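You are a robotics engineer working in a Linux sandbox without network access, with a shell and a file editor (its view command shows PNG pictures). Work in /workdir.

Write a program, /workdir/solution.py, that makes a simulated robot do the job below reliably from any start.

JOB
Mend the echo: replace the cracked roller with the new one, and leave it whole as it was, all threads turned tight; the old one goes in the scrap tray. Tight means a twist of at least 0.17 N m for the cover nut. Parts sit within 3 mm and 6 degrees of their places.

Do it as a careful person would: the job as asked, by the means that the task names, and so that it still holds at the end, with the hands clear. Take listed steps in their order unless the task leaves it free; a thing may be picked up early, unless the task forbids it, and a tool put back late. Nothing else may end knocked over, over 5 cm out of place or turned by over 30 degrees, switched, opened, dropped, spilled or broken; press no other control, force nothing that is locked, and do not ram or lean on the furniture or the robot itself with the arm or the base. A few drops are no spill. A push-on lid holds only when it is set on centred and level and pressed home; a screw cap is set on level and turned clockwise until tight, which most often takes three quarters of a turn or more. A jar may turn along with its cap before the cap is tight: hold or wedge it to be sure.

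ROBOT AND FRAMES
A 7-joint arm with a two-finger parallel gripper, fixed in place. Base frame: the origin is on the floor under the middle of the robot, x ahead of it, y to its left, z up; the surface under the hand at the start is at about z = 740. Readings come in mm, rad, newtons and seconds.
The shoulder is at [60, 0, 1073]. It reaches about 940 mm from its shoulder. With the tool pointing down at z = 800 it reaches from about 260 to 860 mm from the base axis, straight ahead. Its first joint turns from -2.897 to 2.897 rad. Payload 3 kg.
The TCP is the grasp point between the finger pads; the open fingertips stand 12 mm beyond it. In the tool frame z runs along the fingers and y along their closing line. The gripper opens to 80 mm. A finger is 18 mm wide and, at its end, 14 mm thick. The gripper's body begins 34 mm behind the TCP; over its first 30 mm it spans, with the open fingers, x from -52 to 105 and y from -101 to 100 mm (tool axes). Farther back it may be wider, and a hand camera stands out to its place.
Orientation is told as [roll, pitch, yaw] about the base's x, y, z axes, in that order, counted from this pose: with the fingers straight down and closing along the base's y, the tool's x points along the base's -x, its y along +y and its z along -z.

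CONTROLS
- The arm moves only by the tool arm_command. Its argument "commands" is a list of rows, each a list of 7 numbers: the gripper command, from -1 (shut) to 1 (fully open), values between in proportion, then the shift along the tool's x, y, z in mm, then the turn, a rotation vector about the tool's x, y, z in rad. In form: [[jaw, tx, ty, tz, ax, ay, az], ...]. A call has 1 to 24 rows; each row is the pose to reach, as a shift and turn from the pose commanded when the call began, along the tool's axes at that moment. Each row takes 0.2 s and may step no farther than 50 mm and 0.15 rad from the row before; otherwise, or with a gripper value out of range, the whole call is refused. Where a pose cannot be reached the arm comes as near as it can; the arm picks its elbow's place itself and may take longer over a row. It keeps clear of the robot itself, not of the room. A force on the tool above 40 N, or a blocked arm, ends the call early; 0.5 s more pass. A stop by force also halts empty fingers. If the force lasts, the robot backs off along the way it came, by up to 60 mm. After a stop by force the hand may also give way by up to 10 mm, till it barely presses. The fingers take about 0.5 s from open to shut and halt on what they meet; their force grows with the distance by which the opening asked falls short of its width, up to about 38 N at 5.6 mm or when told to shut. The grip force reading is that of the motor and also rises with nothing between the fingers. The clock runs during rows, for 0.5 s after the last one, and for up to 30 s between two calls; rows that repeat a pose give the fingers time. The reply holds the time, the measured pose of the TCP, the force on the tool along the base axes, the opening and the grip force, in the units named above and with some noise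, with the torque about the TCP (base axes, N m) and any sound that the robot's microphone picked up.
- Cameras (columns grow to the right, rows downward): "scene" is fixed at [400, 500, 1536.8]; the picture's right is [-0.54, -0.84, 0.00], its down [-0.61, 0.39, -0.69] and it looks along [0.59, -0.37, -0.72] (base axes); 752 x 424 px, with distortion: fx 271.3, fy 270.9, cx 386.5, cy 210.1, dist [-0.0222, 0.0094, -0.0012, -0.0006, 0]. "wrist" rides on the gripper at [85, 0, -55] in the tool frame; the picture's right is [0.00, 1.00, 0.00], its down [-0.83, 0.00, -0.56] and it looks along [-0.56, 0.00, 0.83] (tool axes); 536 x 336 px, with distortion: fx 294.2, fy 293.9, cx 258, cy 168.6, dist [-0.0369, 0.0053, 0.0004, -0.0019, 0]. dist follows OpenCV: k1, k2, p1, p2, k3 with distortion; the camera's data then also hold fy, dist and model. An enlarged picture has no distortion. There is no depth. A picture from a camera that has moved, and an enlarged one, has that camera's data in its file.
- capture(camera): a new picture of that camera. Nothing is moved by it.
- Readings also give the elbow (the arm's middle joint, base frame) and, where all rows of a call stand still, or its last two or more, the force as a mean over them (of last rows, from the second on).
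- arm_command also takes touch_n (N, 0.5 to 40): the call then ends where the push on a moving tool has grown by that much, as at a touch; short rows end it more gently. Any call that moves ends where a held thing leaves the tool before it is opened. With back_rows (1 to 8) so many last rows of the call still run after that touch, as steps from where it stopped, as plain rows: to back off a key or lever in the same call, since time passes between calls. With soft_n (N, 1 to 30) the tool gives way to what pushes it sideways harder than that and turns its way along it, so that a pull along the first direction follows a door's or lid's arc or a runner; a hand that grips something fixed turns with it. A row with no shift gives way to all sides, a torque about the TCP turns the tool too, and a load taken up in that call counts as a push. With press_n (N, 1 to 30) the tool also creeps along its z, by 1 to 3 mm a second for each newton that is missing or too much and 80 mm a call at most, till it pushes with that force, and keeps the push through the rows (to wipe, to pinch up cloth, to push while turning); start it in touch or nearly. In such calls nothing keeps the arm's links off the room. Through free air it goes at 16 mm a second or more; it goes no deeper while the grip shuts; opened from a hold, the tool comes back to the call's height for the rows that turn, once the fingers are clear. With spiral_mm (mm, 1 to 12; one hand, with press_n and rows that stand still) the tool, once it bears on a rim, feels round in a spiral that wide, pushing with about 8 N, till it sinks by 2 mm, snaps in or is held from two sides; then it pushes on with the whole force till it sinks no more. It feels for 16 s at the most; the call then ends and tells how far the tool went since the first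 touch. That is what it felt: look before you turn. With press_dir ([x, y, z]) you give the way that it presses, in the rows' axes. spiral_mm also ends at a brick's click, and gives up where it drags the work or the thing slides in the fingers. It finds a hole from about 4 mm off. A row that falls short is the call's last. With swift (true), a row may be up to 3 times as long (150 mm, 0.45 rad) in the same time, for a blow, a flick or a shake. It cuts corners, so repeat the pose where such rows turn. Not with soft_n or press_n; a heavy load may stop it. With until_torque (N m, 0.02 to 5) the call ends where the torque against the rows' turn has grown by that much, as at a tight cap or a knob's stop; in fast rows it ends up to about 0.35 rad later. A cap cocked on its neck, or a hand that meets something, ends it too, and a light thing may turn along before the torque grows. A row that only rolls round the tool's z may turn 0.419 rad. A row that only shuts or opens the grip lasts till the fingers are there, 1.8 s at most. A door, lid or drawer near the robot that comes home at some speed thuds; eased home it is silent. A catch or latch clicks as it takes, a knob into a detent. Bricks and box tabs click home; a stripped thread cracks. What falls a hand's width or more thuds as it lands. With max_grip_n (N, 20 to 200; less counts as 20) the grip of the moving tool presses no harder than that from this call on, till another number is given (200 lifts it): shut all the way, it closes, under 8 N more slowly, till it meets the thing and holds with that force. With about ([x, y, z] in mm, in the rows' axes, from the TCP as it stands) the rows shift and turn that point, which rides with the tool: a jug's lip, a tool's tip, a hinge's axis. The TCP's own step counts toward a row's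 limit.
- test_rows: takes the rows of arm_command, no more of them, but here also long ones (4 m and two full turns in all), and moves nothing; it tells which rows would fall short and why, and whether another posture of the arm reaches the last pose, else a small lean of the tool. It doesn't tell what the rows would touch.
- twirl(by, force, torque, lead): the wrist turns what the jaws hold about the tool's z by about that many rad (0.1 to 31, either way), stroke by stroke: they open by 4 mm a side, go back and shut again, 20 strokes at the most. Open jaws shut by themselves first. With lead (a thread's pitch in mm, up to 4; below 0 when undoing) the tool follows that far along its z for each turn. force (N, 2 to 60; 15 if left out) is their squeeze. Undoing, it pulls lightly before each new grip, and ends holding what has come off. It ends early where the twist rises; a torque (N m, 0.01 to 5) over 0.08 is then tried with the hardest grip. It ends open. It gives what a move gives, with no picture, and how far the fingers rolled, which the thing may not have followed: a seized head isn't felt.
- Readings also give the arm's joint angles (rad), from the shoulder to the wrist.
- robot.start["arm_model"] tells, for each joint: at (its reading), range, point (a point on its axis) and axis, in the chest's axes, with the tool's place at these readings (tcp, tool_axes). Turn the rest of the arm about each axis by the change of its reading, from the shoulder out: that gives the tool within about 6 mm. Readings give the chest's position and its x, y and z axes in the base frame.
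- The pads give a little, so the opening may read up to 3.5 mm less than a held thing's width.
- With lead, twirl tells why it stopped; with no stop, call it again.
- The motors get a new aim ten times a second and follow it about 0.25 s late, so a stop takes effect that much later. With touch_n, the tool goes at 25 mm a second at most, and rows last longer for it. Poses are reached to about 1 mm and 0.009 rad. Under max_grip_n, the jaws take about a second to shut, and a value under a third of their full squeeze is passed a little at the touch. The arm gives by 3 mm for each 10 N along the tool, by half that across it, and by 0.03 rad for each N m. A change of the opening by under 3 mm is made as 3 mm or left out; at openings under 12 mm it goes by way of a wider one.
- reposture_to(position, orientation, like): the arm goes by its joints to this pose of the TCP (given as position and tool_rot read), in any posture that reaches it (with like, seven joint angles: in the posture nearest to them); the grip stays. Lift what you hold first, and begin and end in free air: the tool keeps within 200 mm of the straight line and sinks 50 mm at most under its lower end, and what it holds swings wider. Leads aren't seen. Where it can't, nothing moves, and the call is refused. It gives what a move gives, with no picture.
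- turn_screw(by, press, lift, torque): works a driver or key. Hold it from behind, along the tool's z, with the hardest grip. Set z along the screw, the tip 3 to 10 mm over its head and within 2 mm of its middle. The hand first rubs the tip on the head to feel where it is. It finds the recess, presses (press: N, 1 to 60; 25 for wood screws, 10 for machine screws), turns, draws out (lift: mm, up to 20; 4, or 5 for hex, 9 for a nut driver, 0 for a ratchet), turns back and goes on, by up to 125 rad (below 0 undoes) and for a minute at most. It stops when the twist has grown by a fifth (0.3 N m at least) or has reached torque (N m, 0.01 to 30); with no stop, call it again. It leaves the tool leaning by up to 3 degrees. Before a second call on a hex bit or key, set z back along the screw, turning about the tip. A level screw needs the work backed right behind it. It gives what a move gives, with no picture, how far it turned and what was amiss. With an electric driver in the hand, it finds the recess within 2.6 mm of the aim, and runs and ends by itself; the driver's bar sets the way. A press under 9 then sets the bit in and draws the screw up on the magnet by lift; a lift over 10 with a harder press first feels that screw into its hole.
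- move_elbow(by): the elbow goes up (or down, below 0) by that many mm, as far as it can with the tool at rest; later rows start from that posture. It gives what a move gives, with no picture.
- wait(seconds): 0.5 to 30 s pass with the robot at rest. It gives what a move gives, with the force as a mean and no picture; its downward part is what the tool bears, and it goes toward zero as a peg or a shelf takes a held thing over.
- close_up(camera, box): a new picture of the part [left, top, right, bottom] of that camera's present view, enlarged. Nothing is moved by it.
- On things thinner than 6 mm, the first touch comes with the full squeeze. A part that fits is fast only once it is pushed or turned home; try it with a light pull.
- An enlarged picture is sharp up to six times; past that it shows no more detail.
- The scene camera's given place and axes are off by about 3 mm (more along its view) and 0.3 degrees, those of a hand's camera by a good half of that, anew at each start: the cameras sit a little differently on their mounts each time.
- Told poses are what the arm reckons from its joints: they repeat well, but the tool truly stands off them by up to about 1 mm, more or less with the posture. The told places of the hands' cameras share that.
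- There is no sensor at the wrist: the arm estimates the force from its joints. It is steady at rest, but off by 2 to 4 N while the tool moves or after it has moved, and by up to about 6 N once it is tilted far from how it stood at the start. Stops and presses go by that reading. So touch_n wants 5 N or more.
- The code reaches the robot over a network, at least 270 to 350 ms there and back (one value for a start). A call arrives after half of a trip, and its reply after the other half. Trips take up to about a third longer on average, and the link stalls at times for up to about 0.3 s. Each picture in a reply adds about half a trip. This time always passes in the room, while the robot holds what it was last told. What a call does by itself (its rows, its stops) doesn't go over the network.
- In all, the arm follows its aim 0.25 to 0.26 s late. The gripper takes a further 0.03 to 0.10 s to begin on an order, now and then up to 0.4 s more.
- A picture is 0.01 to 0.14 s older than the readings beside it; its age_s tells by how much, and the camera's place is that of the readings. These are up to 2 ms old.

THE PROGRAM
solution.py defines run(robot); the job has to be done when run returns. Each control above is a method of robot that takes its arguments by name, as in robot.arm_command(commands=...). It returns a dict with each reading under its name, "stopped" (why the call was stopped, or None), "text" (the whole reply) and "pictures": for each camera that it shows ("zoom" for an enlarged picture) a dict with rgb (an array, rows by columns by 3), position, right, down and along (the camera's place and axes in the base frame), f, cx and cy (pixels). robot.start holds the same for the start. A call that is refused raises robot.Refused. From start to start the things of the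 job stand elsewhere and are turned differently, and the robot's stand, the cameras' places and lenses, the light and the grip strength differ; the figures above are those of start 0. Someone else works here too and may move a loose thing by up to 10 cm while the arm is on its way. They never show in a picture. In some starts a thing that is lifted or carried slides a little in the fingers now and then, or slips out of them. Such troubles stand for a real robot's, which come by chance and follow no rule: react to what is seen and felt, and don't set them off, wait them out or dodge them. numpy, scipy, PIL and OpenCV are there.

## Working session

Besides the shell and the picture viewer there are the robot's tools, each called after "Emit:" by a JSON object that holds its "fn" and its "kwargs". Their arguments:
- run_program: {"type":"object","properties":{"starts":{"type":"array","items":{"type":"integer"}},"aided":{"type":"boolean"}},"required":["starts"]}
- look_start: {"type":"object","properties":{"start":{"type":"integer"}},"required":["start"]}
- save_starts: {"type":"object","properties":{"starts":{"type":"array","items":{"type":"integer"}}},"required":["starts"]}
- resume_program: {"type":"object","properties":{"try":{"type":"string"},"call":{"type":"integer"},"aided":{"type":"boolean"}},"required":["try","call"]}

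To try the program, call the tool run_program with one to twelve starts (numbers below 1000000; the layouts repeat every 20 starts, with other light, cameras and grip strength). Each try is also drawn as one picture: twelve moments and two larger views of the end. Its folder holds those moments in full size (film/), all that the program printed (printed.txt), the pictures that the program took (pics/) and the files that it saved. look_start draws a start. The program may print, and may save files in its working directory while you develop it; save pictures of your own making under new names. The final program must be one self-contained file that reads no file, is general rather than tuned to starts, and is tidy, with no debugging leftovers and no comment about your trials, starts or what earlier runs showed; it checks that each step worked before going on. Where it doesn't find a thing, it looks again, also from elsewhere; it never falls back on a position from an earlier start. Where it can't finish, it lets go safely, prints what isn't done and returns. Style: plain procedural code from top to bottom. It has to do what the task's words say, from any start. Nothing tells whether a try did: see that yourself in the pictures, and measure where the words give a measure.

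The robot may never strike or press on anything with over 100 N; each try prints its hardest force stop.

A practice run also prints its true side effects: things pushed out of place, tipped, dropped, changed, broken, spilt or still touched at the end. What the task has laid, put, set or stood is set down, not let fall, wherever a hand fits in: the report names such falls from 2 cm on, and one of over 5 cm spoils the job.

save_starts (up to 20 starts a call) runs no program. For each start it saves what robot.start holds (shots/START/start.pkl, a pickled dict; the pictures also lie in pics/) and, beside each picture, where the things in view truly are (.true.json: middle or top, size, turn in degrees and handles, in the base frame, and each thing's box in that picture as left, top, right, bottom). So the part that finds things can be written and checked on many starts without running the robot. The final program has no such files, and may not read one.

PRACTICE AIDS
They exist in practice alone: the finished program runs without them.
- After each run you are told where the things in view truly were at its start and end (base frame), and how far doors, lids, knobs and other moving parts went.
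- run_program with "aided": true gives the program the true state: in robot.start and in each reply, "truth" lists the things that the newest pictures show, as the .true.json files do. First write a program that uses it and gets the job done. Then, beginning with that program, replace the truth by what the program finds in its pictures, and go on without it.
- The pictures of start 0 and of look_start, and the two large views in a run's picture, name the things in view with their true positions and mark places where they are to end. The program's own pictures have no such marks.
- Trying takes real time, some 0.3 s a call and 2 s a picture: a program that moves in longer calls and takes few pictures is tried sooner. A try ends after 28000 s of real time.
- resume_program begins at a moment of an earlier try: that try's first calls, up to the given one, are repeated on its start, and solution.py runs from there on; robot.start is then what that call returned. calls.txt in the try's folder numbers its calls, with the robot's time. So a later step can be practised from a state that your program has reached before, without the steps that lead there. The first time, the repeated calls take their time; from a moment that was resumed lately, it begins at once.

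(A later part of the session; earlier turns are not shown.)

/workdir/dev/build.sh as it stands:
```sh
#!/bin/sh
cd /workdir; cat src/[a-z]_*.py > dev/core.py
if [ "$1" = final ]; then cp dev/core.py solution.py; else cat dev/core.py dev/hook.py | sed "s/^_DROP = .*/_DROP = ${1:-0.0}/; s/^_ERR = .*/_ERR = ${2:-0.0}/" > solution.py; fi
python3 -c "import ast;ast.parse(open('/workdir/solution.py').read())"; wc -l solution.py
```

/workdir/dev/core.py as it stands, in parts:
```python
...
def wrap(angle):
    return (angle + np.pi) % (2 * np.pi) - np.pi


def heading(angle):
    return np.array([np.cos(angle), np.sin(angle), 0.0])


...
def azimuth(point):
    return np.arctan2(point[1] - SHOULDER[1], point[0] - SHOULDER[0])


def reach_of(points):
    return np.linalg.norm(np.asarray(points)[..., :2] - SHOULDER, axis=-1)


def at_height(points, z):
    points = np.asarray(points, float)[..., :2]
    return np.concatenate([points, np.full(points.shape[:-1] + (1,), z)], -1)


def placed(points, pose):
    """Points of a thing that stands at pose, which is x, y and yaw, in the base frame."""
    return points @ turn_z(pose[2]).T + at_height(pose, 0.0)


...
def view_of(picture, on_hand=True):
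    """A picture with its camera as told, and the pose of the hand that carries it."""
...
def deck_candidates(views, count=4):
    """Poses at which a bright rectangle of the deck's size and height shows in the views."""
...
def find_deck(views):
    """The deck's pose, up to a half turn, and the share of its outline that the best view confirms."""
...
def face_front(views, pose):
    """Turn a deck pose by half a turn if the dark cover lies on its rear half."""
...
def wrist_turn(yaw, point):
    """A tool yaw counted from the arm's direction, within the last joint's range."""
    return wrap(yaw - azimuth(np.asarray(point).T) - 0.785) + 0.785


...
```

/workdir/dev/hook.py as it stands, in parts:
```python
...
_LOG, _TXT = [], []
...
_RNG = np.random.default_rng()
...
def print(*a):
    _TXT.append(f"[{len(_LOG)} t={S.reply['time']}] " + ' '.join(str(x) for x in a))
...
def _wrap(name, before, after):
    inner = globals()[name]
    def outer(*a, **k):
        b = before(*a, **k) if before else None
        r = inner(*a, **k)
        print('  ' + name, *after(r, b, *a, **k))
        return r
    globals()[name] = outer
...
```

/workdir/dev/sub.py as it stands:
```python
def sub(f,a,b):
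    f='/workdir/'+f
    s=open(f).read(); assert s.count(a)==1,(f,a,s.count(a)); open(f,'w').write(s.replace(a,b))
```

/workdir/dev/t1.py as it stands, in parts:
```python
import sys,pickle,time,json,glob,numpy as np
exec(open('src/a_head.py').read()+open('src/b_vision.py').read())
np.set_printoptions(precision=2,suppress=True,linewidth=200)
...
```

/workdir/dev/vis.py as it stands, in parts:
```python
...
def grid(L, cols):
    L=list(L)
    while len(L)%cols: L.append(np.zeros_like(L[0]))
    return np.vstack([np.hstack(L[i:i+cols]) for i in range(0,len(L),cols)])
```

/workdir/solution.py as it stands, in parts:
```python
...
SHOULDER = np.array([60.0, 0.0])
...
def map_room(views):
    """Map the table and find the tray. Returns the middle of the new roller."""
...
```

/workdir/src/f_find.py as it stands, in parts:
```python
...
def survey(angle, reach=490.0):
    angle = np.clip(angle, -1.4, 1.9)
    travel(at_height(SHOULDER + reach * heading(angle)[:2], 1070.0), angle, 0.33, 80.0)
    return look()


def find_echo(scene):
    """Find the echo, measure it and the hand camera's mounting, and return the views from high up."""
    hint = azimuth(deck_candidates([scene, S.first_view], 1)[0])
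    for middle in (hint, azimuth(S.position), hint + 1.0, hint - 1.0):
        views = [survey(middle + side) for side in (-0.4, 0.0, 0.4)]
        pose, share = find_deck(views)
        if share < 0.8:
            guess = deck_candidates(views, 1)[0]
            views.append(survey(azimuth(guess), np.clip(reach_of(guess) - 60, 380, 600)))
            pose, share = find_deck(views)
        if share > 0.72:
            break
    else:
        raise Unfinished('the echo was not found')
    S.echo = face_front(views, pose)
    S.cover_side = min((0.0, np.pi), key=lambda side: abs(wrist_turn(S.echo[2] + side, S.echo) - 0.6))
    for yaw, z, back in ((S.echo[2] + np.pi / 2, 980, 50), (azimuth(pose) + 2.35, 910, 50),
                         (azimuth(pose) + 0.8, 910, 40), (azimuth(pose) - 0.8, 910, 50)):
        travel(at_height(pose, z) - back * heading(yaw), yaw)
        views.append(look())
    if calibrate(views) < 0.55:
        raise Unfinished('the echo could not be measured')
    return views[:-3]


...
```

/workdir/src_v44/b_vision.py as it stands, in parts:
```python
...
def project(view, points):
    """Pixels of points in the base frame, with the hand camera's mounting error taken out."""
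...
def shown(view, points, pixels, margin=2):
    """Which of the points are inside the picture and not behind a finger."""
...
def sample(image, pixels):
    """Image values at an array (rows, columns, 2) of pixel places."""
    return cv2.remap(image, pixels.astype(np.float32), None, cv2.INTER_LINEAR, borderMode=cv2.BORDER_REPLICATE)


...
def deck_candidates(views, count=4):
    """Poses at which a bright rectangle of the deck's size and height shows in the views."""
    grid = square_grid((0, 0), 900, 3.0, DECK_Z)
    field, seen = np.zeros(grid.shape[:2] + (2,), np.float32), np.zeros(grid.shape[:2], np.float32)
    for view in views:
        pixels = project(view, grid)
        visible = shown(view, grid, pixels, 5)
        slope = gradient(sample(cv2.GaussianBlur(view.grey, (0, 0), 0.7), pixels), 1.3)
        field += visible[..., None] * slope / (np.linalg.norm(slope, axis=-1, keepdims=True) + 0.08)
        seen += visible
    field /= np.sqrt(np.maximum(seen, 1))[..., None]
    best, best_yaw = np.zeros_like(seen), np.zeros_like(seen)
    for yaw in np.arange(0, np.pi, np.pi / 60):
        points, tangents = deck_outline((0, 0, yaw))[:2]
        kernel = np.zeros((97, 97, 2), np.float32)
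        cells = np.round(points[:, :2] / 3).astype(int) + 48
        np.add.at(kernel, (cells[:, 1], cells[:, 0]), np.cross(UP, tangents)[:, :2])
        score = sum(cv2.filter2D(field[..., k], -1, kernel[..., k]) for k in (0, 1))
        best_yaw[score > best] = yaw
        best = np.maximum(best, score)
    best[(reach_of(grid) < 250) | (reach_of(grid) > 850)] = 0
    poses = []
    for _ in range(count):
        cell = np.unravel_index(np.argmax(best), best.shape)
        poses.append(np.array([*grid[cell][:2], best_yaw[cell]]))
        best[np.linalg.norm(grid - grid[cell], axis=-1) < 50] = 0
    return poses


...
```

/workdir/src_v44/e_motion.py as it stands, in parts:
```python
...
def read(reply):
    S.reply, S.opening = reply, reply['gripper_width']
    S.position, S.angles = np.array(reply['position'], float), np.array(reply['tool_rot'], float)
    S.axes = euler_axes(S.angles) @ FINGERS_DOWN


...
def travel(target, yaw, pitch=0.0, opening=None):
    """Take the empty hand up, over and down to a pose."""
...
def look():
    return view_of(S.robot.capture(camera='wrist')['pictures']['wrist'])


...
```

View /workdir/runs/047_start212/film.png

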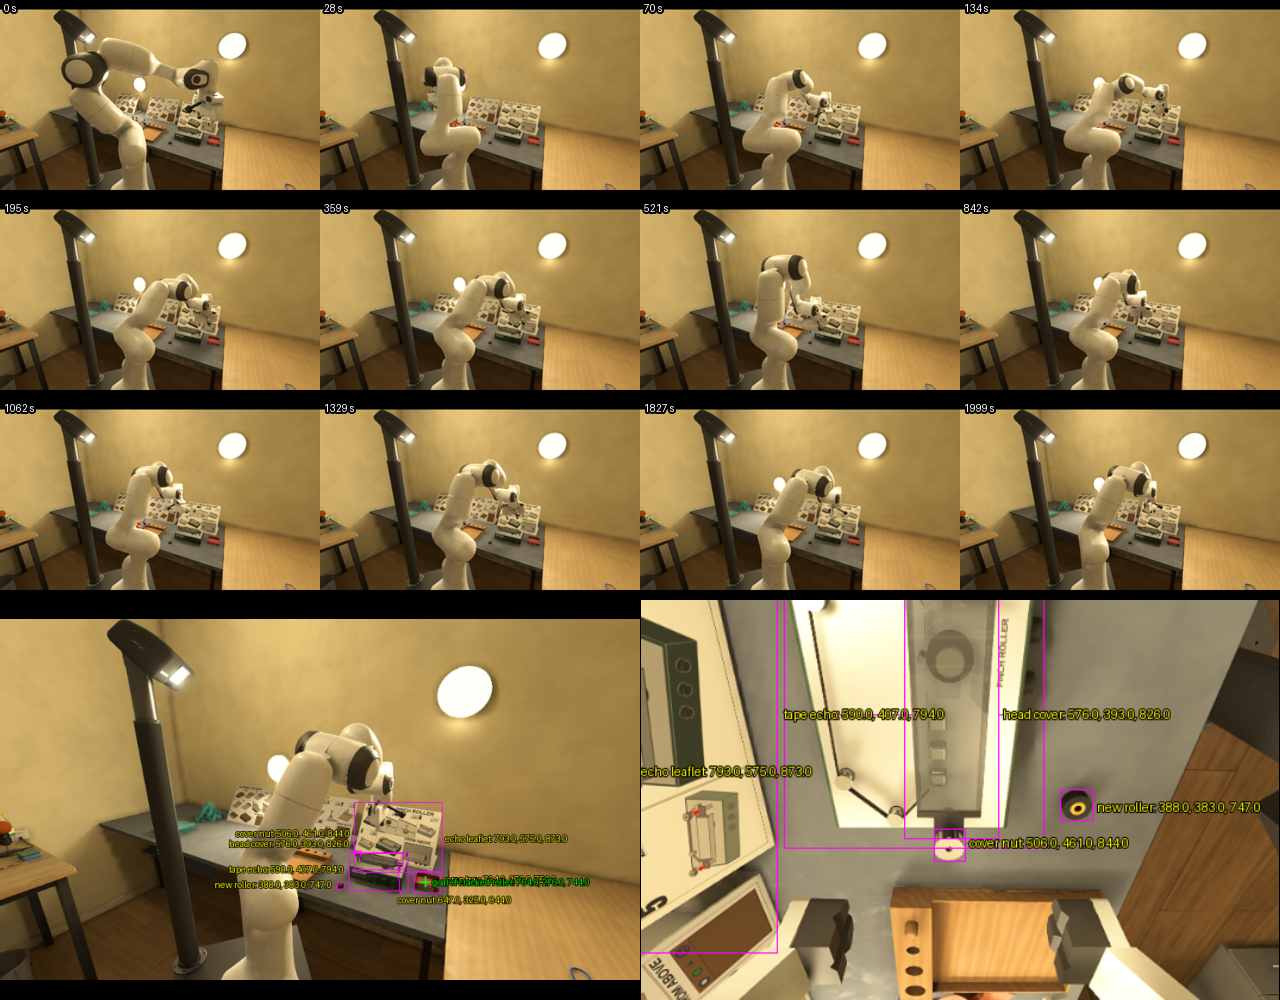

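```bash
cd /workdir && cat runs/047_start212/pics/003_wrist.json; echo; cat > dev/t40.py <<'EOF'
import sys, json, glob, numpy as np, cv2, importlib.util
np.set_printoptions(precision=2, suppress=True, linewidth=200)
spec=importlib.util.spec_from_file_location('core','/workdir/dev/core.py'); m=importlib.util.module_from_spec(spec); spec.loader.exec_module(m)
S=m.S; S.mount=np.zeros(6); S.opening=80.0
def load(f, on_hand=True):
    d=json.load(open(f+'.json')); d['rgb']=cv2.imread(f+'.png')[...,::-1].copy()
    if 'f' not in d: d['f']=d['fx']
    C=np.array([d['right'],d['down'],d['along']]).T
    T=np.array([[0,1,0],[-0.829,0,-0.559],[-0.559,0,0.829]]).T
    S.axes=C@T.T; S.position=np.array(d['position'])-S.axes@[85,0,-55]
    return m.view_of(d,on_hand)
run=sys.argv[1]
fs=sorted(f[:-5] for f in glob.glob(f'runs/{run}/pics/*_wrist.json'))[:12]
views=[load(f) for f in fs]; scene=load(f'runs/{run}/pics/000_scene',False)
if __name__=='__main__':
    print(m.deck_candidates([scene,views[0]],3))
    for v in views: print(v.position, m.azimuth(v.position))
    for vs in (views[1:4],views[1:5],views[5:8]):
        print(m.deck_candidates(vs), m.find_deck(vs))
    p,_=m.find_deck(views[5:8]); print(m.face_front(views[5:8],p))
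    out=[cv2.resize(v.rgb[...,::-1],(400,251)) for v in views]
    cv2.imwrite('/tmp/o1.png',np.vstack([np.hstack(out[i:i+4]) for i in range(0,12,4)]))
EOF
python3 dev/t40.py 047_start212
```

```text
{"position": [-78.1, 404.4, 1149.7], "right": [-0.9468, -0.3217, 0.0011], "down": [-0.3096, 0.9123, 0.268], "along": [-0.0872, 0.2535, -0.9635], "f": 294.2, "cx": 258.0, "cy": 168.6, "fy": 293.9, "dist": [-0.0369, 0.0053, 0.0004, -0.0019, 0], "model": "radial", "age_s": 0.033}
[array([-504.  ,  507.  ,    2.15]), array([357. , 246. ,   2.3]), array([645.  , 402.  ,   0.89])]
[ 414.31  -24.98 1132.11] -0.0703896782500735
[ -98.52  464.24 1070.63] 1.8998374341694393
[ -98.55  464.21 1070.71] 1.8999155233648521
[ -97.47  464.02 1069.6 ] 1.8979629073500568
[   1.57  596.7  1069.85] 1.668399795571796
[ 497.1  -222.09 1072.05] -0.47011138896587423
[ 550.3   -34.17 1070.12] -0.06958729771373433
[ 524.08  158.26 1070.36] 0.328651405877838
[630.19 445.18 979.8 ] 0.6628940676365366
[644.55 403.98 909.83] 0.6047179299453993
[591.3  370.65 910.06] 0.6091338302049908
[547.24 417.   910.07] 0.7078703931817003
[array([ -9.  , 690.  ,   2.36]), array([210.  , 534.  ,   2.36]), array([210.  , 591.  ,   0.79]), array([117.  , 561.  ,   2.36])] (array([211.46, 533.79,   2.36]), 0.546875)
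[array([180.  , 555.  ,   0.84]), array([ -9.  , 684.  ,   2.41]), array([216.  , 597.  ,   0.84]), array([177.  , 504.  ,   2.36])] (array([222.06, 605.87,   0.78]), 0.5123456790123457)
[array([594.  , 411.  ,   2.36]), array([651.  , 408.  ,   0.84]), array([477.  , 240.  ,   2.25]), array([444. , 279. ,   2.3])] (array([595.3 , 410.11,   2.37]), 0.8072916666666666)
[595.3  410.11   2.37]
numpy/_core/fromnumeric.py:3860: RuntimeWarning: Mean of empty slice.
  return _methods._mean(a, axis=axis, dtype=dtype,
numpy/_core/_methods.py:144: RuntimeWarning: invalid value encountered in divide
  ret = ret.dtype.type(ret / rcount)
```

View /tmp/o1.png

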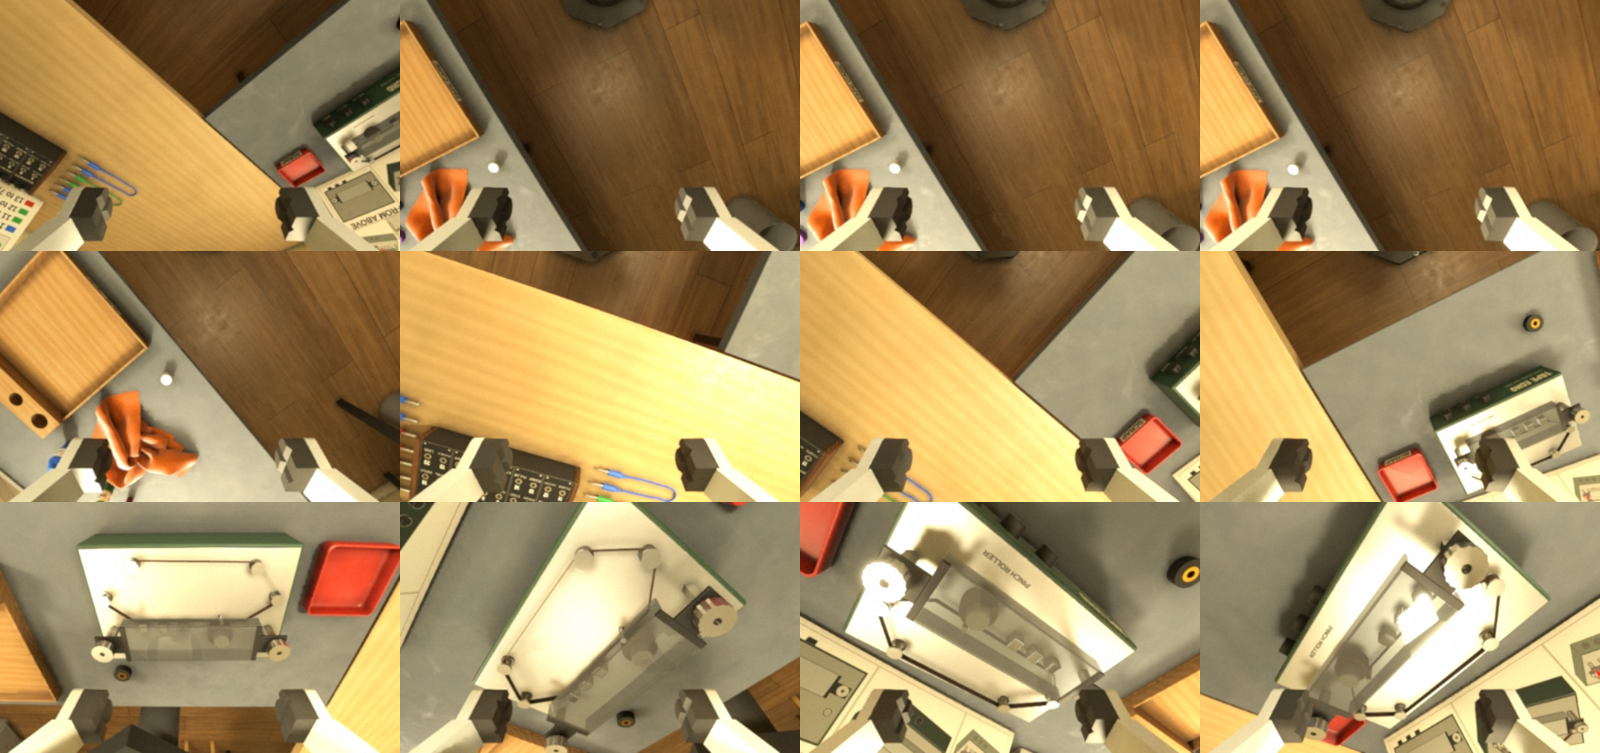

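```bash
cd /workdir && python3 - <<'EOF'
exec(open('dev/sub.py').read())
s = open('src/e_motion.py').read() + open('src/f_find.py').read()
f = 'src/f_find.py' if 'def find_echo' in open('src/f_find.py').read() else 'src/e_motion.py'
sub(f, '''def find_echo(scene):
    """Find the echo, measure it and the hand camera's mounting, and return the views from high up."""
    hint = azimuth(deck_candidates([scene, S.first_view], 1)[0])
    for middle in (hint, azimuth(S.position), hint + 1.0, hint - 1.0):
        views = [survey(middle + side) for side in (-0.4, 0.0, 0.4)]
''', '''def sweep(middle):
    return [survey(middle + side) for side in (-0.4, 0.0, 0.4)]


def find_echo(scene):
    """Find the echo, measure it and the hand camera's mounting, and return the views from high up."""
    hint = azimuth(deck_candidates([scene, S.first_view], 1)[0])
    for middle in (hint, 0.4, 1.3, -0.6):
        views = sweep(middle)
''')
sub(f, '''    S.echo = face_front(views, pose)
    S.cover_side = min((0.0, np.pi), key=lambda side: abs(wrist_turn(S.echo[2] + side, S.echo) - 0.6))
    for yaw, z, back in ((S.echo[2] + np.pi / 2, 980, 50), (azimuth(pose) + 2.35, 910, 50),
                         (azimuth(pose) + 0.8, 910, 40), (azimuth(pose) - 0.8, 910, 50)):
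        travel(at_height(pose, z) - back * heading(yaw), yaw)
        views.append(look())
''', '''    if abs(wrap(azimuth(pose) - middle)) > 0.25:
        views += sweep(azimuth(pose))
    for yaw, z, back in ((face_front(views, pose)[2] + np.pi / 2, 980, 50), (azimuth(pose) + 2.35, 910, 50),
                         (azimuth(pose) + 0.8, 910, 40), (azimuth(pose) - 0.8, 910, 50)):
        travel(at_height(pose, z) - back * heading(yaw), yaw)
        views.append(look())
    S.echo = face_front(views[-4:], pose)
    S.cover_side = min((0.0, np.pi), key=lambda side: abs(wrist_turn(S.echo[2] + side, S.echo) - 0.6))
''')
sub('src/b_vision.py', '''    best[(reach_of(grid) < 250) | (reach_of(grid) > 850)] = 0
''', '''    best[(reach_of(grid) < 250) | (reach_of(grid) > 850) | (abs(azimuth(grid.T).T - 0.25) > 1.85)] = 0
''')
EOF
dev/build.sh final; ls shots | wc -l; ls shots/$(ls shots | head -1)
cat > dev/t41.py <<'EOF'
# front/back margin in the four close views of earlier tries
import sys, pickle, glob, numpy as np
sys.path.insert(0,'dev'); import core as m
S=m.S
for f in sorted(glob.glob('runs/04[2-6]_*/log.pkl'))[:60]:
    L=pickle.load(open(f,'rb'))['log']
    caps=[e for e in L if e['name']=='capture' and 'find_echo' in e['stack']]
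    echo=[e for e in L if 'state' in e and 'find_echo' not in e['stack']][0]['state']['echo']
    S.mount=np.zeros(6); vs=[]
    for e in caps:
        st=e['state']; S.position,S.axes,S.opening=st['position'],st['axes'],st['opening']; vs.append(m.view_of(e['reply']['pictures']['wrist']))
    rough=caps[-1]['state']['echo']
    strip = np.stack(np.meshgrid(np.arange(-60, 61, 5.0), np.arange(-35, -19, 5.0)), -1)
    out=[]
    for views in (vs[:-4], vs[-4:]):
        for yaw in (rough[2], rough[2]+np.pi):
            p=m.placed(m.at_height(strip,836),(rough[0],rough[1],yaw))
            out.append(round(float(np.median(np.concatenate([m.sample(v.grey,m.project(v,p))[m.shown(v,p,m.project(v,p))] for v in views])))))
    print(f[5:16], len(vs), out)
EOF
timeout 500 python3 dev/t41.py
```

```text
1562 solution.py
20
pics
start.pkl
042_start20 7 [145, 253, 143, 205]
042_start21 7 [126, 241, 112, 188]
042_start22 7 [115, 252, 114, 189]
042_start23 7 [114, 239, 106, 194]
042_start24 7 [116, 248, 108, 196]
042_start25 7 [117, 228, 111, 201]
042_start26 7 [129, 249, 132, 194]
042_start27 7 [105, 205, 101, 191]
042_start28 8 [131, 251, 119, 204]
042_start29 7 [136, 248, 121, 217]
042_start30 7 [102, 216, 95, 151]
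042_start31 7 [123, 250, 124, 221]
043_start20 7 [147, 253, 142, 205]
043_start22 7 [115, 251, 114, 189]
043_start23 7 [112, 236, 111, 204]
043_start24 7 [117, 248, 109, 197]
043_start27 7 [105, 204, 102, 192]
043_start29 7 [136, 248, 120, 217]
043_start30 7 [107, 229, 102, 168]
043_start31 7 [123, 250, 124, 221]
044_start20 7 [151, 253, 142, 206]
044_start21 7 [125, 242, 113, 187]
044_start25 7 [116, 229, 105, 197]
044_start26 7 [130, 249, 133, 193]
044_start28 8 [131, 251, 117, 196]
044_start32 7 [100, 196, 99, 170]
044_start33 7 [99, 224, 103, 172]
044_start34 7 [130, 250, 111, 183]
045_start20 7 [146, 253, 140, 203]
045_start21 7 [124, 241, 112, 189]
045_start22 7 [115, 252, 114, 189]
045_start23 7 [115, 240, 106, 193]
045_start24 7 [117, 249, 109, 194]
045_start25 7 [115, 224, 106, 201]
045_start26 7 [129, 249, 132, 193]
045_start27 7 [105, 204, 101, 191]
045_start28 8 [131, 251, 119, 205]
045_start29 7 [136, 247, 120, 216]
045_start30 7 [108, 229, 102, 167]
045_start33 7 [100, 224, 100, 169]
046_start21 7 [125, 242, 112, 189]
046_start22 7 [115, 252, 112, 186]
046_start25 7 [116, 228, 105, 200]
046_start26 7 [131, 249, 127, 189]
046_start30 7 [107, 228, 101, 167]
046_start33 7 [99, 224, 100, 168]
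```

Emit:
{"fn": "save_starts", "kwargs": {"starts": [400,401,402,403,404,405,406,407,408,409,410,411,412,413,414,415,416,417,418,419]}}

```text
shots/400: start.pkl, pics/000_scene.true.json, pics/000_wrist.true.json
shots/401: start.pkl, pics/000_scene.true.json, pics/000_wrist.true.json
shots/402: start.pkl, pics/000_scene.true.json, pics/000_wrist.true.json
shots/403: start.pkl, pics/000_scene.true.json, pics/000_wrist.true.json
shots/404: start.pkl, pics/000_scene.true.json, pics/000_wrist.true.json
shots/405: start.pkl, pics/000_scene.true.json, pics/000_wrist.true.json
shots/406: start.pkl, pics/000_scene.true.json, pics/000_wrist.true.json
shots/407: start.pkl, pics/000_scene.true.json, pics/000_wrist.true.json
shots/408: start.pkl, pics/000_scene.true.json, pics/000_wrist.true.json
shots/409: start.pkl, pics/000_scene.true.json, pics/000_wrist.true.json
shots/410: start.pkl, pics/000_scene.true.json, pics/000_wrist.true.json
shots/411: start.pkl, pics/000_scene.true.json, pics/000_wrist.true.json
shots/412: start.pkl, pics/000_scene.true.json, pics/000_wrist.true.json
shots/413: start.pkl, pics/000_scene.true.json, pics/000_wrist.true.json
shots/414: start.pkl, pics/000_scene.true.json, pics/000_wrist.true.json
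shots/415: start.pkl, pics/000_scene.true.json, pics/000_wrist.true.json
shots/416: start.pkl, pics/000_scene.true.json, pics/000_wrist.true.json
shots/417: start.pkl, pics/000_scene.true.json, pics/000_wrist.true.json
shots/418: start.pkl, pics/000_scene.true.json, pics/000_wrist.true.json
shots/419: start.pkl, pics/000_scene.true.json, pics/000_wrist.true.json
```

```bash
cd /workdir && cat > dev/t42.py <<'EOF'
import sys, pickle, glob, json, numpy as np
sys.path.insert(0,'dev'); import core as m
np.set_printoptions(precision=2, suppress=True, linewidth=200)
S=m.S; S.mount=np.zeros(6)
for d in sorted(glob.glob('shots/*'), key=lambda d:int(d[6:])):
    st=pickle.load(open(d+'/start.pkl','rb')); m.read(st)
    views=[m.view_of(st['pictures']['scene'],False), m.view_of(st['pictures']['wrist'])]
    true=None
    for f in glob.glob(d+'/pics/*.true.json'):
        t=json.load(open(f)); t=t if isinstance(t,list) else t.get('things',t)
        for x in t:
            if x['name']=='tape echo': true=np.array(x['middle'])
    c=m.deck_candidates(views,2)
    print(d, None if true is None else round(m.azimuth(true),2), [round(m.azimuth(p),2) for p in c], 'BAD' if true is not None and abs(m.azimuth(true)-m.azimuth(c[0]))>0.25 else '')
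EOF
timeout 550 python3 dev/t42.py
```

```text
Traceback (most recent call last):
  File "/workdir/dev/t42.py", line 12, in <module>
    if x['name']=='tape echo': true=np.array(x['middle'])
                                             ~^^^^^^^^^^
KeyError: 'middle'
```

```bash
cd /workdir && head -c 500 shots/400/pics/000_scene.true.json; echo; sed -i "s/true=np.array(x\['middle'\])/true=np.array([v for k,v in x.items() if k.startswith('middle')][0])/" dev/t42.py; timeout 550 python3 dev/t42.py
```

```text
{"time_s": 0.0, "things": [{"name": "tape echo", "centre": [600.0, 324.0, 794.0], "size": [240.0, 171.0, 107.0], "yaw": -20.0, "tilt": 0, "foot_top_z": [740.0, 847.0], "box": [480, 238, 558, 288]}, {"name": "new roller", "centre": [575.0, 16.0, 747.0], "size": [31.0, 31.0, 14.0], "yaw": 74.0, "tilt": 0, "foot_top_z": [740.0, 754.0], "box": [533, 323, 547, 336]}, {"name": "head cover", "centre": [593.0, 305.0, 826.0], "size": [220.0, 50.0, 20.0], "yaw": -20.0, "tilt": 0, "foot_top_z": [816.0, 836Traceback (most recent call last):
  File "/workdir/dev/t42.py", line 12, in <module>
    if x['name']=='tape echo': true=np.array([v for k,v in x.items() if k.startswith('middle')][0])
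                                             ~~~~~~~~~~~~~~~~~~~~~~~~~~~~~~~~~~~~~~~~~~~~~~~~~~^^^
IndexError: list index out of range
```

```bash
cd /workdir && sed -i "s/k.startswith('middle')/k=='centre'/" dev/t42.py; timeout 550 python3 dev/t42.py
```

```text
shots/0 0.54 [np.float64(0.55), np.float64(0.48)] 
shots/1 0.43 [np.float64(0.43), np.float64(0.98)] 
shots/2 0.27 [np.float64(0.26), np.float64(0.24)] 
shots/3 0.27 [np.float64(0.27), np.float64(0.16)] 
shots/4 0.12 [np.float64(0.13), np.float64(0.21)] 
shots/5 0.49 [np.float64(0.5), np.float64(0.42)] 
shots/6 0.68 [np.float64(0.69), np.float64(0.79)] 
shots/7 0.43 [np.float64(0.43), np.float64(0.55)] 
shots/8 0.57 [np.float64(0.58), np.float64(0.64)] 
shots/9 0.3 [np.float64(0.3), np.float64(0.2)] 
shots/10 0.27 [np.float64(0.28), np.float64(0.53)] 
shots/11 0.48 [np.float64(0.47), np.float64(0.43)] 
shots/12 0.65 [np.float64(0.66), np.float64(0.61)] 
shots/13 0.27 [np.float64(0.27), np.float64(0.35)] 
shots/14 0.46 [np.float64(0.46), np.float64(0.55)] 
shots/15 0.6 [np.float64(0.6), np.float64(0.48)] 
shots/16 0.76 [np.float64(0.77), np.float64(0.69)] 
shots/17 1.32 [np.float64(1.34), np.float64(1.28)] 
shots/18 0.75 [np.float64(0.75), np.float64(0.81)] 
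shots/19 0.33 [np.float64(0.33), np.float64(0.4)] 
shots/400 0.54 [np.float64(0.54), np.float64(0.98)] 
shots/401 0.43 [np.float64(0.43), np.float64(0.52)] 
shots/402 0.27 [np.float64(0.27), np.float64(0.26)] 
shots/403 0.27 [np.float64(0.27), np.float64(0.18)] 
shots/404 0.12 [np.float64(0.14), np.float64(0.23)] 
shots/405 0.49 [np.float64(0.49), np.float64(0.41)] 
shots/406 0.68 [np.float64(0.69), np.float64(0.64)] 
shots/407 0.43 [np.float64(0.43), np.float64(0.33)] 
shots/408 0.57 [np.float64(0.57), np.float64(0.5)] 
shots/409 0.3 [np.float64(0.31), np.float64(0.35)] 
shots/410 0.27 [np.float64(0.29), np.float64(0.4)] 
shots/411 0.48 [np.float64(0.49), np.float64(0.38)] 
shots/412 0.65 [np.float64(0.66), np.float64(0.61)] 
shots/413 0.27 [np.float64(0.26), np.float64(0.36)] 
shots/414 0.46 [np.float64(0.46), np.float64(0.55)] 
shots/415 0.6 [np.float64(0.6), np.float64(0.56)] 
shots/416 0.76 [np.float64(0.76), np.float64(0.84)] 
shots/417 1.32 [np.float64(1.33), np.float64(-1.14)] 
shots/418 0.75 [np.float64(0.75), np.float64(0.84)] 
shots/419 0.33 [np.float64(0.34), np.float64(0.41)] 
```

```bash
cd /workdir && cat > dev/hint_test.py <<'EOF'


# ======== wrong hint test ========
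_dc = deck_candidates
def deck_candidates(views, count=4):
    if not views[0].on_hand:
        true = azimuth(_dc(views, 1)[0])
        a = float(np.clip(true + _RNG.choice([-1, 1]) * _RNG.uniform(0.5, 1.5), -1.6, 2.1))
        print('FAKE', round(a, 2), round(true, 2))
        return [at_height(SHOULDER + 500 * heading(a)[:2], 0.0)]
    return _dc(views, count)
_wrap('find_deck', None, lambda r, b, views: (len(views), r[0], round(r[1], 2)))
def _mend():
    views = find_echo(view_of(S.robot.start['pictures']['scene'], on_hand=False))
    new_middle = map_room(views)
    print('RESULT', S.echo[:2], round(np.degrees(S.echo[2]), 1), new_middle, S.tray[:2], len(views))
    raise RuntimeError(_TXT[-1])
EOF
dev/build.sh && cat dev/hint_test.py >> solution.py
```

```text
1638 solution.py
```

Emit:
{"fn": "run_program", "kwargs": {"starts": [212,40,41,43,44,46,48,53,55,56,57,59]}}

```text
start 212: the program ran to its end; ended at 66 s after 31 calls; force stops 0; side effects: none; picture: runs/049_start212/film.png
truly, at the start (base frame, mm): tape echo middle [590.0, 407.0, 794.0], turned -44.0 degrees; new roller middle [388.0, 383.0, 747.0], turned 180.0 degrees; head cover middle [576.0, 393.0, 826.0], turned -44.0 degrees; cover nut middle [506.0, 461.0, 844.0], turned -44.0 degrees; cover nut middle [647.0, 325.0, 844.0], turned -44.0 degrees; cracked roller middle [602.0, 368.0, 811.0], turned -44.0 degrees; scrap tray top [764.0, 276.0, 744.0], turned -45.0 degrees
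truly, at the end (base frame, mm): tape echo middle [590.0, 407.0, 794.0], turned -44.0 degrees; new roller middle [388.0, 383.0, 747.0], turned 180.0 degrees; head cover middle [576.0, 393.0, 826.0], turned -44.0 degrees; cover nut middle [506.0, 461.0, 844.0], turned -44.0 degrees; cover nut middle [647.0, 325.0, 844.0], turned -44.0 degrees; scrap tray top [764.0, 276.0, 744.0], turned -45.0 degrees; echo leaflet middle [793.0, 575.0, 873.0], turned -49.0 degrees; scrap tray middle [764.0, 276.0, 753.0], turned -45.0 degrees; caddy middle [257.0, 611.0, 766.0], turned -45.0 degrees
[28 t=54.4] Not done: [28 t=54.4] RESULT [594.67 411.91] -43.9 [389.67 384.41 747.  ] [769.93 277.11] 7. Not in place: both rollers

start 40: the program ran to its end; ended at 56 s after 26 calls; force stops 0; side effects: none; picture: runs/049_start40/film.png
truly, at the start (base frame, mm): tape echo middle [600.0, 324.0, 794.0], turned -20.0 degrees; new roller middle [575.0, 16.0, 747.0], turned 74.0 degrees; head cover middle [593.0, 305.0, 826.0], turned -20.0 degrees; cover nut middle [501.0, 338.0, 844.0], turned -20.0 degrees; cover nut middle [685.0, 272.0, 844.0], turned -20.0 degrees; scrap tray top [728.0, 113.0, 744.0], turned -87.0 degrees; caddy middle [293.0, 434.0, 766.0], turned -45.0 degrees; head cleaner bottle middle [269.0, 643.0, 780.0], turned -45.0 degrees; duster middle [127.0, 630.0, 756.0], its own corners [[36.0, 703.0, 742.0], [56.0, 598.0, 741.0], [134.0, 506.0, 741.0], [180.0, 674.0, 741.0]], 29% lying open; swab tube middle [187.0, 732.0, 780.0], turned -45.0 degrees
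truly, at the end (base frame, mm): tape echo middle [600.0, 324.0, 794.0], turned -20.0 degrees; new roller middle [575.0, 16.0, 747.0], turned 74.0 degrees; head cover middle [593.0, 305.0, 826.0], turned -20.0 degrees; cover nut middle [501.0, 338.0, 844.0], turned -20.0 degrees; cover nut middle [685.0, 272.0, 844.0], turned -20.0 degrees; scrap tray top [728.0, 113.0, 744.0], turned -87.0 degrees; echo leaflet middle [855.0, 437.0, 873.0], turned -43.0 degrees; caddy middle [293.0, 434.0, 766.0], turned -45.0 degrees; scrap tray middle [728.0, 113.0, 753.0], turned -87.0 degrees
[23 t=47.7] Not done: [23 t=47.7] RESULT [601.19 328.77] -19.5 [573.69  16.27 747.  ] [731.36 114.6 ] 4. Not in place: both rollers

start 41: the program ran to its end; ended at 68 s after 31 calls; force stops 0; side effects: none; picture: runs/049_start41/film.png
truly, at the start (base frame, mm): tape echo middle [631.0, 260.0, 794.0], turned -34.0 degrees; new roller middle [574.0, 113.0, 747.0], turned -79.0 degrees; head cover middle [620.0, 244.0, 826.0], turned -34.0 degrees; cover nut middle [539.0, 299.0, 844.0], turned -34.0 degrees; cover nut middle [701.0, 189.0, 844.0], turned -34.0 degrees; scrap tray top [799.0, 99.0, 744.0], turned -45.0 degrees; caddy middle [293.0, 434.0, 766.0], turned -45.0 degrees; head cleaner bottle middle [269.0, 643.0, 780.0], turned -45.0 degrees
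truly, at the end (base frame, mm): tape echo middle [631.0, 260.0, 794.0], turned -34.0 degrees; new roller middle [574.0, 113.0, 747.0], turned -79.0 degrees; head cover middle [620.0, 244.0, 826.0], turned -34.0 degrees; cover nut middle [539.0, 299.0, 844.0], turned -34.0 degrees; cover nut middle [701.0, 189.0, 844.0], turned -34.0 degrees; scrap tray top [799.0, 99.0, 744.0], turned -45.0 degrees; echo leaflet middle [874.0, 389.0, 873.0], turned -41.0 degrees; scrap tray middle [799.0, 99.0, 753.0], turned -45.0 degrees; caddy middle [293.0, 434.0, 766.0], turned -45.0 degrees
[28 t=60.0] Not done: [28 t=60.0] RESULT [633.46 264.85] -34.2 [573.46 112.35 747.  ] [802.73  99.24] 4. Not in place: both rollers

start 43: the program ran to its end; ended at 63 s after 29 calls; force stops 0; side effects: none; picture: runs/049_start43/film.png
truly, at the start (base frame, mm): tape echo middle [528.0, 130.0, 794.0], turned -52.0 degrees; new roller middle [676.0, 237.0, 747.0], turned 88.0 degrees; head cover middle [512.0, 118.0, 826.0], turned -52.0 degrees; cover nut middle [452.0, 195.0, 844.0], turned -52.0 degrees; cover nut middle [573.0, 41.0, 844.0], turned -52.0 degrees; scrap tray top [799.0, 99.0, 744.0], turned -45.0 degrees
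truly, at the end (base frame, mm): tape echo middle [528.0, 130.0, 794.0], turned -52.0 degrees; new roller middle [676.0, 237.0, 747.0], turned 88.0 degrees; head cover middle [512.0, 118.0, 826.0], turned -52.0 degrees; cover nut middle [452.0, 195.0, 844.0], turned -52.0 degrees; cover nut middle [573.0, 41.0, 844.0], turned -52.0 degrees; scrap tray top [799.0, 99.0, 744.0], turned -45.0 degrees; scrap tray middle [799.0, 99.0, 753.0], turned -45.0 degrees; caddy middle [293.0, 434.0, 766.0], turned -45.0 degrees; echo leaflet middle [821.0, 387.0, 873.0], turned -40.0 degrees
[26 t=54.6] Not done: [26 t=54.6] RESULT [531.31 134.13] -51.6 [676.31 236.63 747.  ] [802.79 101.51] 4. Not in place: both rollers

start 44: the program ran to its end; ended at 78 s after 35 calls; force stops 0; side effects: none; picture: runs/049_start44/film.png
truly, at the start (base frame, mm): tape echo middle [585.0, 65.0, 794.0], turned -52.0 degrees; new roller middle [657.0, 274.0, 747.0], turned -77.0 degrees; head cover middle [570.0, 53.0, 826.0], turned -52.0 degrees; cover nut middle [509.0, 130.0, 844.0], turned -52.0 degrees; cover nut middle [630.0, -24.0, 844.0], turned -52.0 degrees; scrap tray top [749.0, 196.0, 744.0], turned 141.0 degrees
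truly, at the end (base frame, mm): tape echo middle [585.0, 65.0, 794.0], turned -52.0 degrees; new roller middle [657.0, 274.0, 747.0], turned -77.0 degrees; head cover middle [570.0, 53.0, 826.0], turned -52.0 degrees; cover nut middle [509.0, 130.0, 844.0], turned -52.0 degrees; cover nut middle [630.0, -24.0, 844.0], turned -52.0 degrees; scrap tray top [749.0, 196.0, 744.0], turned 141.0 degrees; scrap tray middle [749.0, 196.0, 753.0], turned 141.0 degrees; caddy middle [328.0, 399.0, 766.0], turned -45.0 degrees
[32 t=66.4] Not done: [32 t=66.4] RESULT [588.72  68.39] -51.8 [656.22 273.39 747.  ] [753.49 198.79] 7. Not in place: both rollers

start 46: the program ran to its end; ended at 46 s after 23 calls; force stops 0; side effects: none; picture: runs/049_start46/film.png
truly, at the start (base frame, mm): tape echo middle [536.0, 388.0, 794.0], turned -1.0 degrees; new roller middle [564.0, 141.0, 747.0], turned -152.0 degrees; head cover middle [535.0, 369.0, 826.0], turned -1.0 degrees; cover nut middle [437.0, 371.0, 844.0], turned -1.0 degrees; cover nut middle [633.0, 367.0, 844.0], turned -1.0 degrees; scrap tray top [693.0, 205.0, 744.0], turned -45.0 degrees
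truly, at the end (base frame, mm): tape echo middle [536.0, 388.0, 794.0], turned -1.0 degrees; new roller middle [564.0, 141.0, 747.0], turned -152.0 degrees; head cover middle [535.0, 369.0, 826.0], turned -1.0 degrees; cover nut middle [437.0, 371.0, 844.0], turned -1.0 degrees; cover nut middle [633.0, 367.0, 844.0], turned -1.0 degrees; scrap tray top [693.0, 205.0, 744.0], turned -45.0 degrees; echo leaflet middle [745.0, 547.0, 873.0], turned -45.0 degrees; scrap tray middle [693.0, 205.0, 753.0], turned -45.0 degrees; caddy middle [187.0, 540.0, 766.0], turned -45.0 degrees
[20 t=35.5] Not done: [20 t=35.5] RESULT [534.7  393.92] -1.0 [562.2  141.42 747.  ] [695.09 205.83] 7. Not in place: both rollers

start 48: the program ran to its end; ended at 71 s after 29 calls; force stops 0; side effects: none; picture: runs/049_start48/film.png
truly, at the start (base frame, mm): tape echo middle [661.0, 388.0, 794.0], turned -67.0 degrees; new roller middle [471.0, 246.0, 747.0], turned 109.0 degrees; head cover middle [643.0, 380.0, 826.0], turned -67.0 degrees; cover nut middle [604.0, 470.0, 844.0], turned -67.0 degrees; cover nut middle [682.0, 291.0, 844.0], turned -67.0 degrees; cracked roller middle [657.0, 347.0, 811.0], turned -67.0 degrees; scrap tray top [785.0, 184.0, 744.0], turned 16.0 degrees; scrap tray middle [785.0, 184.0, 753.0], turned 16.0 degrees
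truly, at the end (base frame, mm): tape echo middle [661.0, 388.0, 794.0], turned -67.0 degrees; new roller middle [471.0, 246.0, 747.0], turned 109.0 degrees; head cover middle [643.0, 380.0, 826.0], turned -67.0 degrees; cover nut middle [604.0, 470.0, 844.0], turned -67.0 degrees; cover nut middle [682.0, 291.0, 844.0], turned -67.0 degrees; scrap tray top [785.0, 184.0, 744.0], turned 16.0 degrees; echo leaflet middle [876.0, 533.0, 873.0], turned -44.0 degrees; scrap tray middle [785.0, 184.0, 753.0], turned 16.0 degrees; caddy middle [328.0, 540.0, 766.0], turned -45.0 degrees
[26 t=62.1] Not done: [26 t=62.1] RESULT [666.03 390.51] -66.7 [471.03 248.01 747.  ] [788.41 183.24] 5. Not in place: both rollers

start 53: the program ran to its end; ended at 53 s after 27 calls; force stops 0; side effects: none; picture: runs/049_start53/film.png
truly, at the start (base frame, mm): tape echo middle [586.0, 143.0, 794.0], turned -37.0 degrees; new roller middle [434.0, 279.0, 747.0], turned 34.0 degrees; head cover middle [574.0, 127.0, 826.0], turned -37.0 degrees; cover nut middle [496.0, 187.0, 844.0], turned -37.0 degrees; cover nut middle [652.0, 68.0, 844.0], turned -37.0 degrees; scrap tray top [765.0, 20.0, 744.0], turned 148.0 degrees; caddy middle [293.0, 363.0, 766.0], turned -45.0 degrees; head cleaner bottle middle [269.0, 573.0, 780.0], turned -45.0 degrees; duster middle [127.0, 560.0, 756.0], its own corners [[36.0, 632.0, 742.0], [56.0, 527.0, 741.0], [134.0, 435.0, 741.0], [180.0, 603.0, 741.0]], 29% lying open
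truly, at the end (base frame, mm): tape echo middle [586.0, 143.0, 794.0], turned -37.0 degrees; new roller middle [434.0, 279.0, 747.0], turned 34.0 degrees; head cover middle [574.0, 127.0, 826.0], turned -37.0 degrees; cover nut middle [496.0, 187.0, 844.0], turned -37.0 degrees; cover nut middle [652.0, 68.0, 844.0], turned -37.0 degrees; scrap tray top [765.0, 20.0, 744.0], turned 148.0 degrees; echo leaflet middle [824.0, 280.0, 873.0], turned -52.0 degrees; scrap tray middle [765.0, 20.0, 753.0], turned 148.0 degrees; caddy middle [293.0, 363.0, 766.0], turned -45.0 degrees
[24 t=42.1] Not done: [24 t=42.1] RESULT [589.43 145.85] -37.5 [434.43 278.35 747.  ] [769.16  18.33] 7. Not in place: both rollers

start 55: the program ran to its end; ended at 54 s after 24 calls; force stops 0; side effects: none; picture: runs/049_start55/film.png
truly, at the start (base frame, mm): tape echo middle [465.0, 279.0, 794.0], turned -33.0 degrees; new roller middle [457.0, 21.0, 747.0], turned 147.0 degrees; head cover middle [454.0, 262.0, 826.0], turned -33.0 degrees; cover nut middle [372.0, 316.0, 844.0], turned -33.0 degrees; cover nut middle [536.0, 209.0, 844.0], turned -33.0 degrees; scrap tray top [577.0, 42.0, 744.0], turned -28.0 degrees; caddy middle [222.0, 434.0, 766.0], turned -45.0 degrees; head cleaner bottle middle [198.0, 643.0, 780.0], turned -45.0 degrees
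truly, at the end (base frame, mm): tape echo middle [465.0, 279.0, 794.0], turned -33.0 degrees; new roller middle [457.0, 21.0, 747.0], turned 147.0 degrees; head cover middle [454.0, 262.0, 826.0], turned -33.0 degrees; cover nut middle [372.0, 316.0, 844.0], turned -33.0 degrees; cover nut middle [536.0, 209.0, 844.0], turned -33.0 degrees; scrap tray top [577.0, 42.0, 744.0], turned -28.0 degrees; caddy middle [222.0, 434.0, 766.0], turned -45.0 degrees; echo leaflet middle [745.0, 401.0, 873.0], turned -51.0 degrees; scrap tray middle [577.0, 42.0, 753.0], turned -28.0 degrees
[21 t=41.5] Not done: [21 t=41.5] RESULT [468.36 282.98] -33.2 [455.86  20.48 747.  ] [578.83  38.34] 7. Not in place: both rollers

start 56: the program ran to its end; ended at 71 s after 35 calls; force stops 0; side effects: none; picture: runs/049_start56/film.png
truly, at the start (base frame, mm): tape echo middle [546.0, 460.0, 794.0], turned -9.0 degrees; new roller middle [311.0, 418.0, 747.0], turned -81.0 degrees; head cover middle [543.0, 440.0, 826.0], turned -9.0 degrees; cover nut middle [446.0, 456.0, 844.0], turned -9.0 degrees; cover nut middle [640.0, 425.0, 844.0], turned -9.0 degrees; scrap tray top [424.0, 238.0, 744.0], turned -75.0 degrees; scrap tray middle [424.0, 238.0, 753.0], turned -75.0 degrees
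truly, at the end (base frame, mm): tape echo middle [546.0, 460.0, 794.0], turned -9.0 degrees; head cover middle [543.0, 440.0, 826.0], turned -9.0 degrees; cover nut middle [446.0, 456.0, 844.0], turned -9.0 degrees; cover nut middle [640.0, 425.0, 844.0], turned -9.0 degrees; scrap tray top [424.0, 238.0, 744.0], turned -75.0 degrees; echo leaflet middle [780.0, 582.0, 873.0], turned -45.0 degrees; scrap tray middle [424.0, 238.0, 753.0], turned -75.0 degrees; caddy middle [222.0, 576.0, 766.0], turned -45.0 degrees
[32 t=59.7] Not done: [32 t=59.7] RESULT [545.5  464.97] -8.8 [310.5  417.47 747.  ] [422.07 238.8 ] 7. Not in place: both rollers

start 57: the program ran to its end; ended at 51 s after 29 calls; force stops 0; side effects: none; picture: runs/049_start57/film.png
truly, at the start (base frame, mm): tape echo middle [178.0, 459.0, 794.0], turned 46.0 degrees; new roller middle [-28.0, 510.0, 747.0], turned -169.0 degrees; head cover middle [192.0, 446.0, 826.0], turned 46.0 degrees; cover nut middle [124.0, 375.0, 844.0], turned 46.0 degrees; cover nut middle [260.0, 516.0, 844.0], turned 46.0 degrees; scrap tray top [395.0, 585.0, 744.0], turned 0.0 degrees; caddy middle [-200.0, 464.0, 766.0], turned 0.0 degrees
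truly, at the end (base frame, mm): tape echo middle [178.0, 459.0, 794.0], turned 46.0 degrees; new roller middle [-28.0, 510.0, 747.0], turned -169.0 degrees; head cover middle [192.0, 446.0, 826.0], turned 46.0 degrees; cover nut middle [124.0, 375.0, 844.0], turned 46.0 degrees; cover nut middle [260.0, 516.0, 844.0], turned 46.0 degrees; scrap tray top [395.0, 585.0, 744.0], turned 0.0 degrees; scrap tray middle [395.0, 585.0, 753.0], turned 0.0 degrees; caddy middle [-200.0, 464.0, 766.0], turned 0.0 degrees; echo leaflet middle [197.0, 842.0, 873.0], turned 3.0 degrees
[26 t=40.7] Not done: [26 t=40.7] RESULT [173.48 463.28] 46.1 [-29.02 510.78 747.  ] [395.25 588.43] 7. Not in place: both rollers

start 59: the program ran to its end; ended at 67 s after 27 calls; force stops 0; side effects: none; picture: runs/049_start59/film.png
truly, at the start (base frame, mm): tape echo middle [743.0, 233.0, 794.0], turned -50.0 degrees; new roller middle [454.0, 199.0, 747.0], turned 30.0 degrees; head cover middle [728.0, 220.0, 826.0], turned -50.0 degrees; cover nut middle [666.0, 296.0, 844.0], turned -50.0 degrees; cover nut middle [791.0, 145.0, 844.0], turned -50.0 degrees; scrap tray top [580.0, 93.0, 744.0], turned 106.0 degrees; caddy middle [293.0, 434.0, 766.0], turned -45.0 degrees; head cleaner bottle middle [269.0, 643.0, 780.0], turned -45.0 degrees; duster middle [127.0, 630.0, 756.0], its own corners [[36.0, 703.0, 742.0], [56.0, 598.0, 741.0], [134.0, 506.0, 741.0], [180.0, 674.0, 741.0]], 29% lying open; caddy leaflet middle [526.0, 766.0, 873.0], turned -45.0 degrees
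truly, at the end (base frame, mm): tape echo middle [743.0, 233.0, 794.0], turned -50.0 degrees; new roller middle [454.0, 199.0, 747.0], turned 30.0 degrees; head cover middle [728.0, 220.0, 826.0], turned -50.0 degrees; cover nut middle [666.0, 296.0, 844.0], turned -50.0 degrees; cover nut middle [791.0, 145.0, 844.0], turned -50.0 degrees; scrap tray top [580.0, 93.0, 744.0], turned 106.0 degrees; echo leaflet middle [856.0, 438.0, 873.0], turned -47.0 degrees; scrap tray middle [580.0, 93.0, 753.0], turned 106.0 degrees
[24 t=57.6] Not done: [24 t=57.6] RESULT [746.09 236.95] -50.2 [453.59 199.45 747.  ] [581.04  92.09] 5. Not in place: both rollers
```

```bash
cd /workdir && cat dev/cover_test.py; grep -l "no room to take the head" runs/*/log.txt | head
```

```text
# ======== cover drop test ========
_wrap('choose_drag', None, lambda r, b, item: (in_echo_frame(item.middle), r[0], r[1], round(wrist_turn(r[2], r[1]), 2), r[3]))
def _mend():
    global _DROP
    views = find_echo(view_of(S.robot.start['pictures']['scene'], on_hand=False))
    new_middle = map_room(views)
    nuts = [new_item('cover nut', NUT, stud, spot) for stud, spot in zip(STUDS, NUT_SPOTS)]
    cover = new_item('head cover', COVER, COVER_MIDDLE)
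    cap = new_item('roller cap', CAP, SPINDLE, CAP_SPOT)
    old = new_item('cracked roller', ROLLER, SPINDLE, worn=True)
    new = new_item('new roller', ROLLER, SPINDLE)
    new.middle = new_middle
    S.items = [*nuts, cover, cap, old, new]
    map_strangers()
    _DROP = 0
    for nut in nuts: bring(nut, is_off, set_aside)
    for k in range(8):
        if hasattr(cover, 'hit'): del cover.hit
        _DROP = 1.0
        print('=== round', k)
        if k % 2: bring(cover, is_fitted, fit)
        else: bring(cover, is_aside, set_aside)
        print('=== done', k)
runs/037_start60/log.txt
runs/037_start62/log.txt
runs/037_start64/log.txt
runs/037_start67/log.txt
runs/037_start71/log.txt
runs/038_start64/log.txt
```

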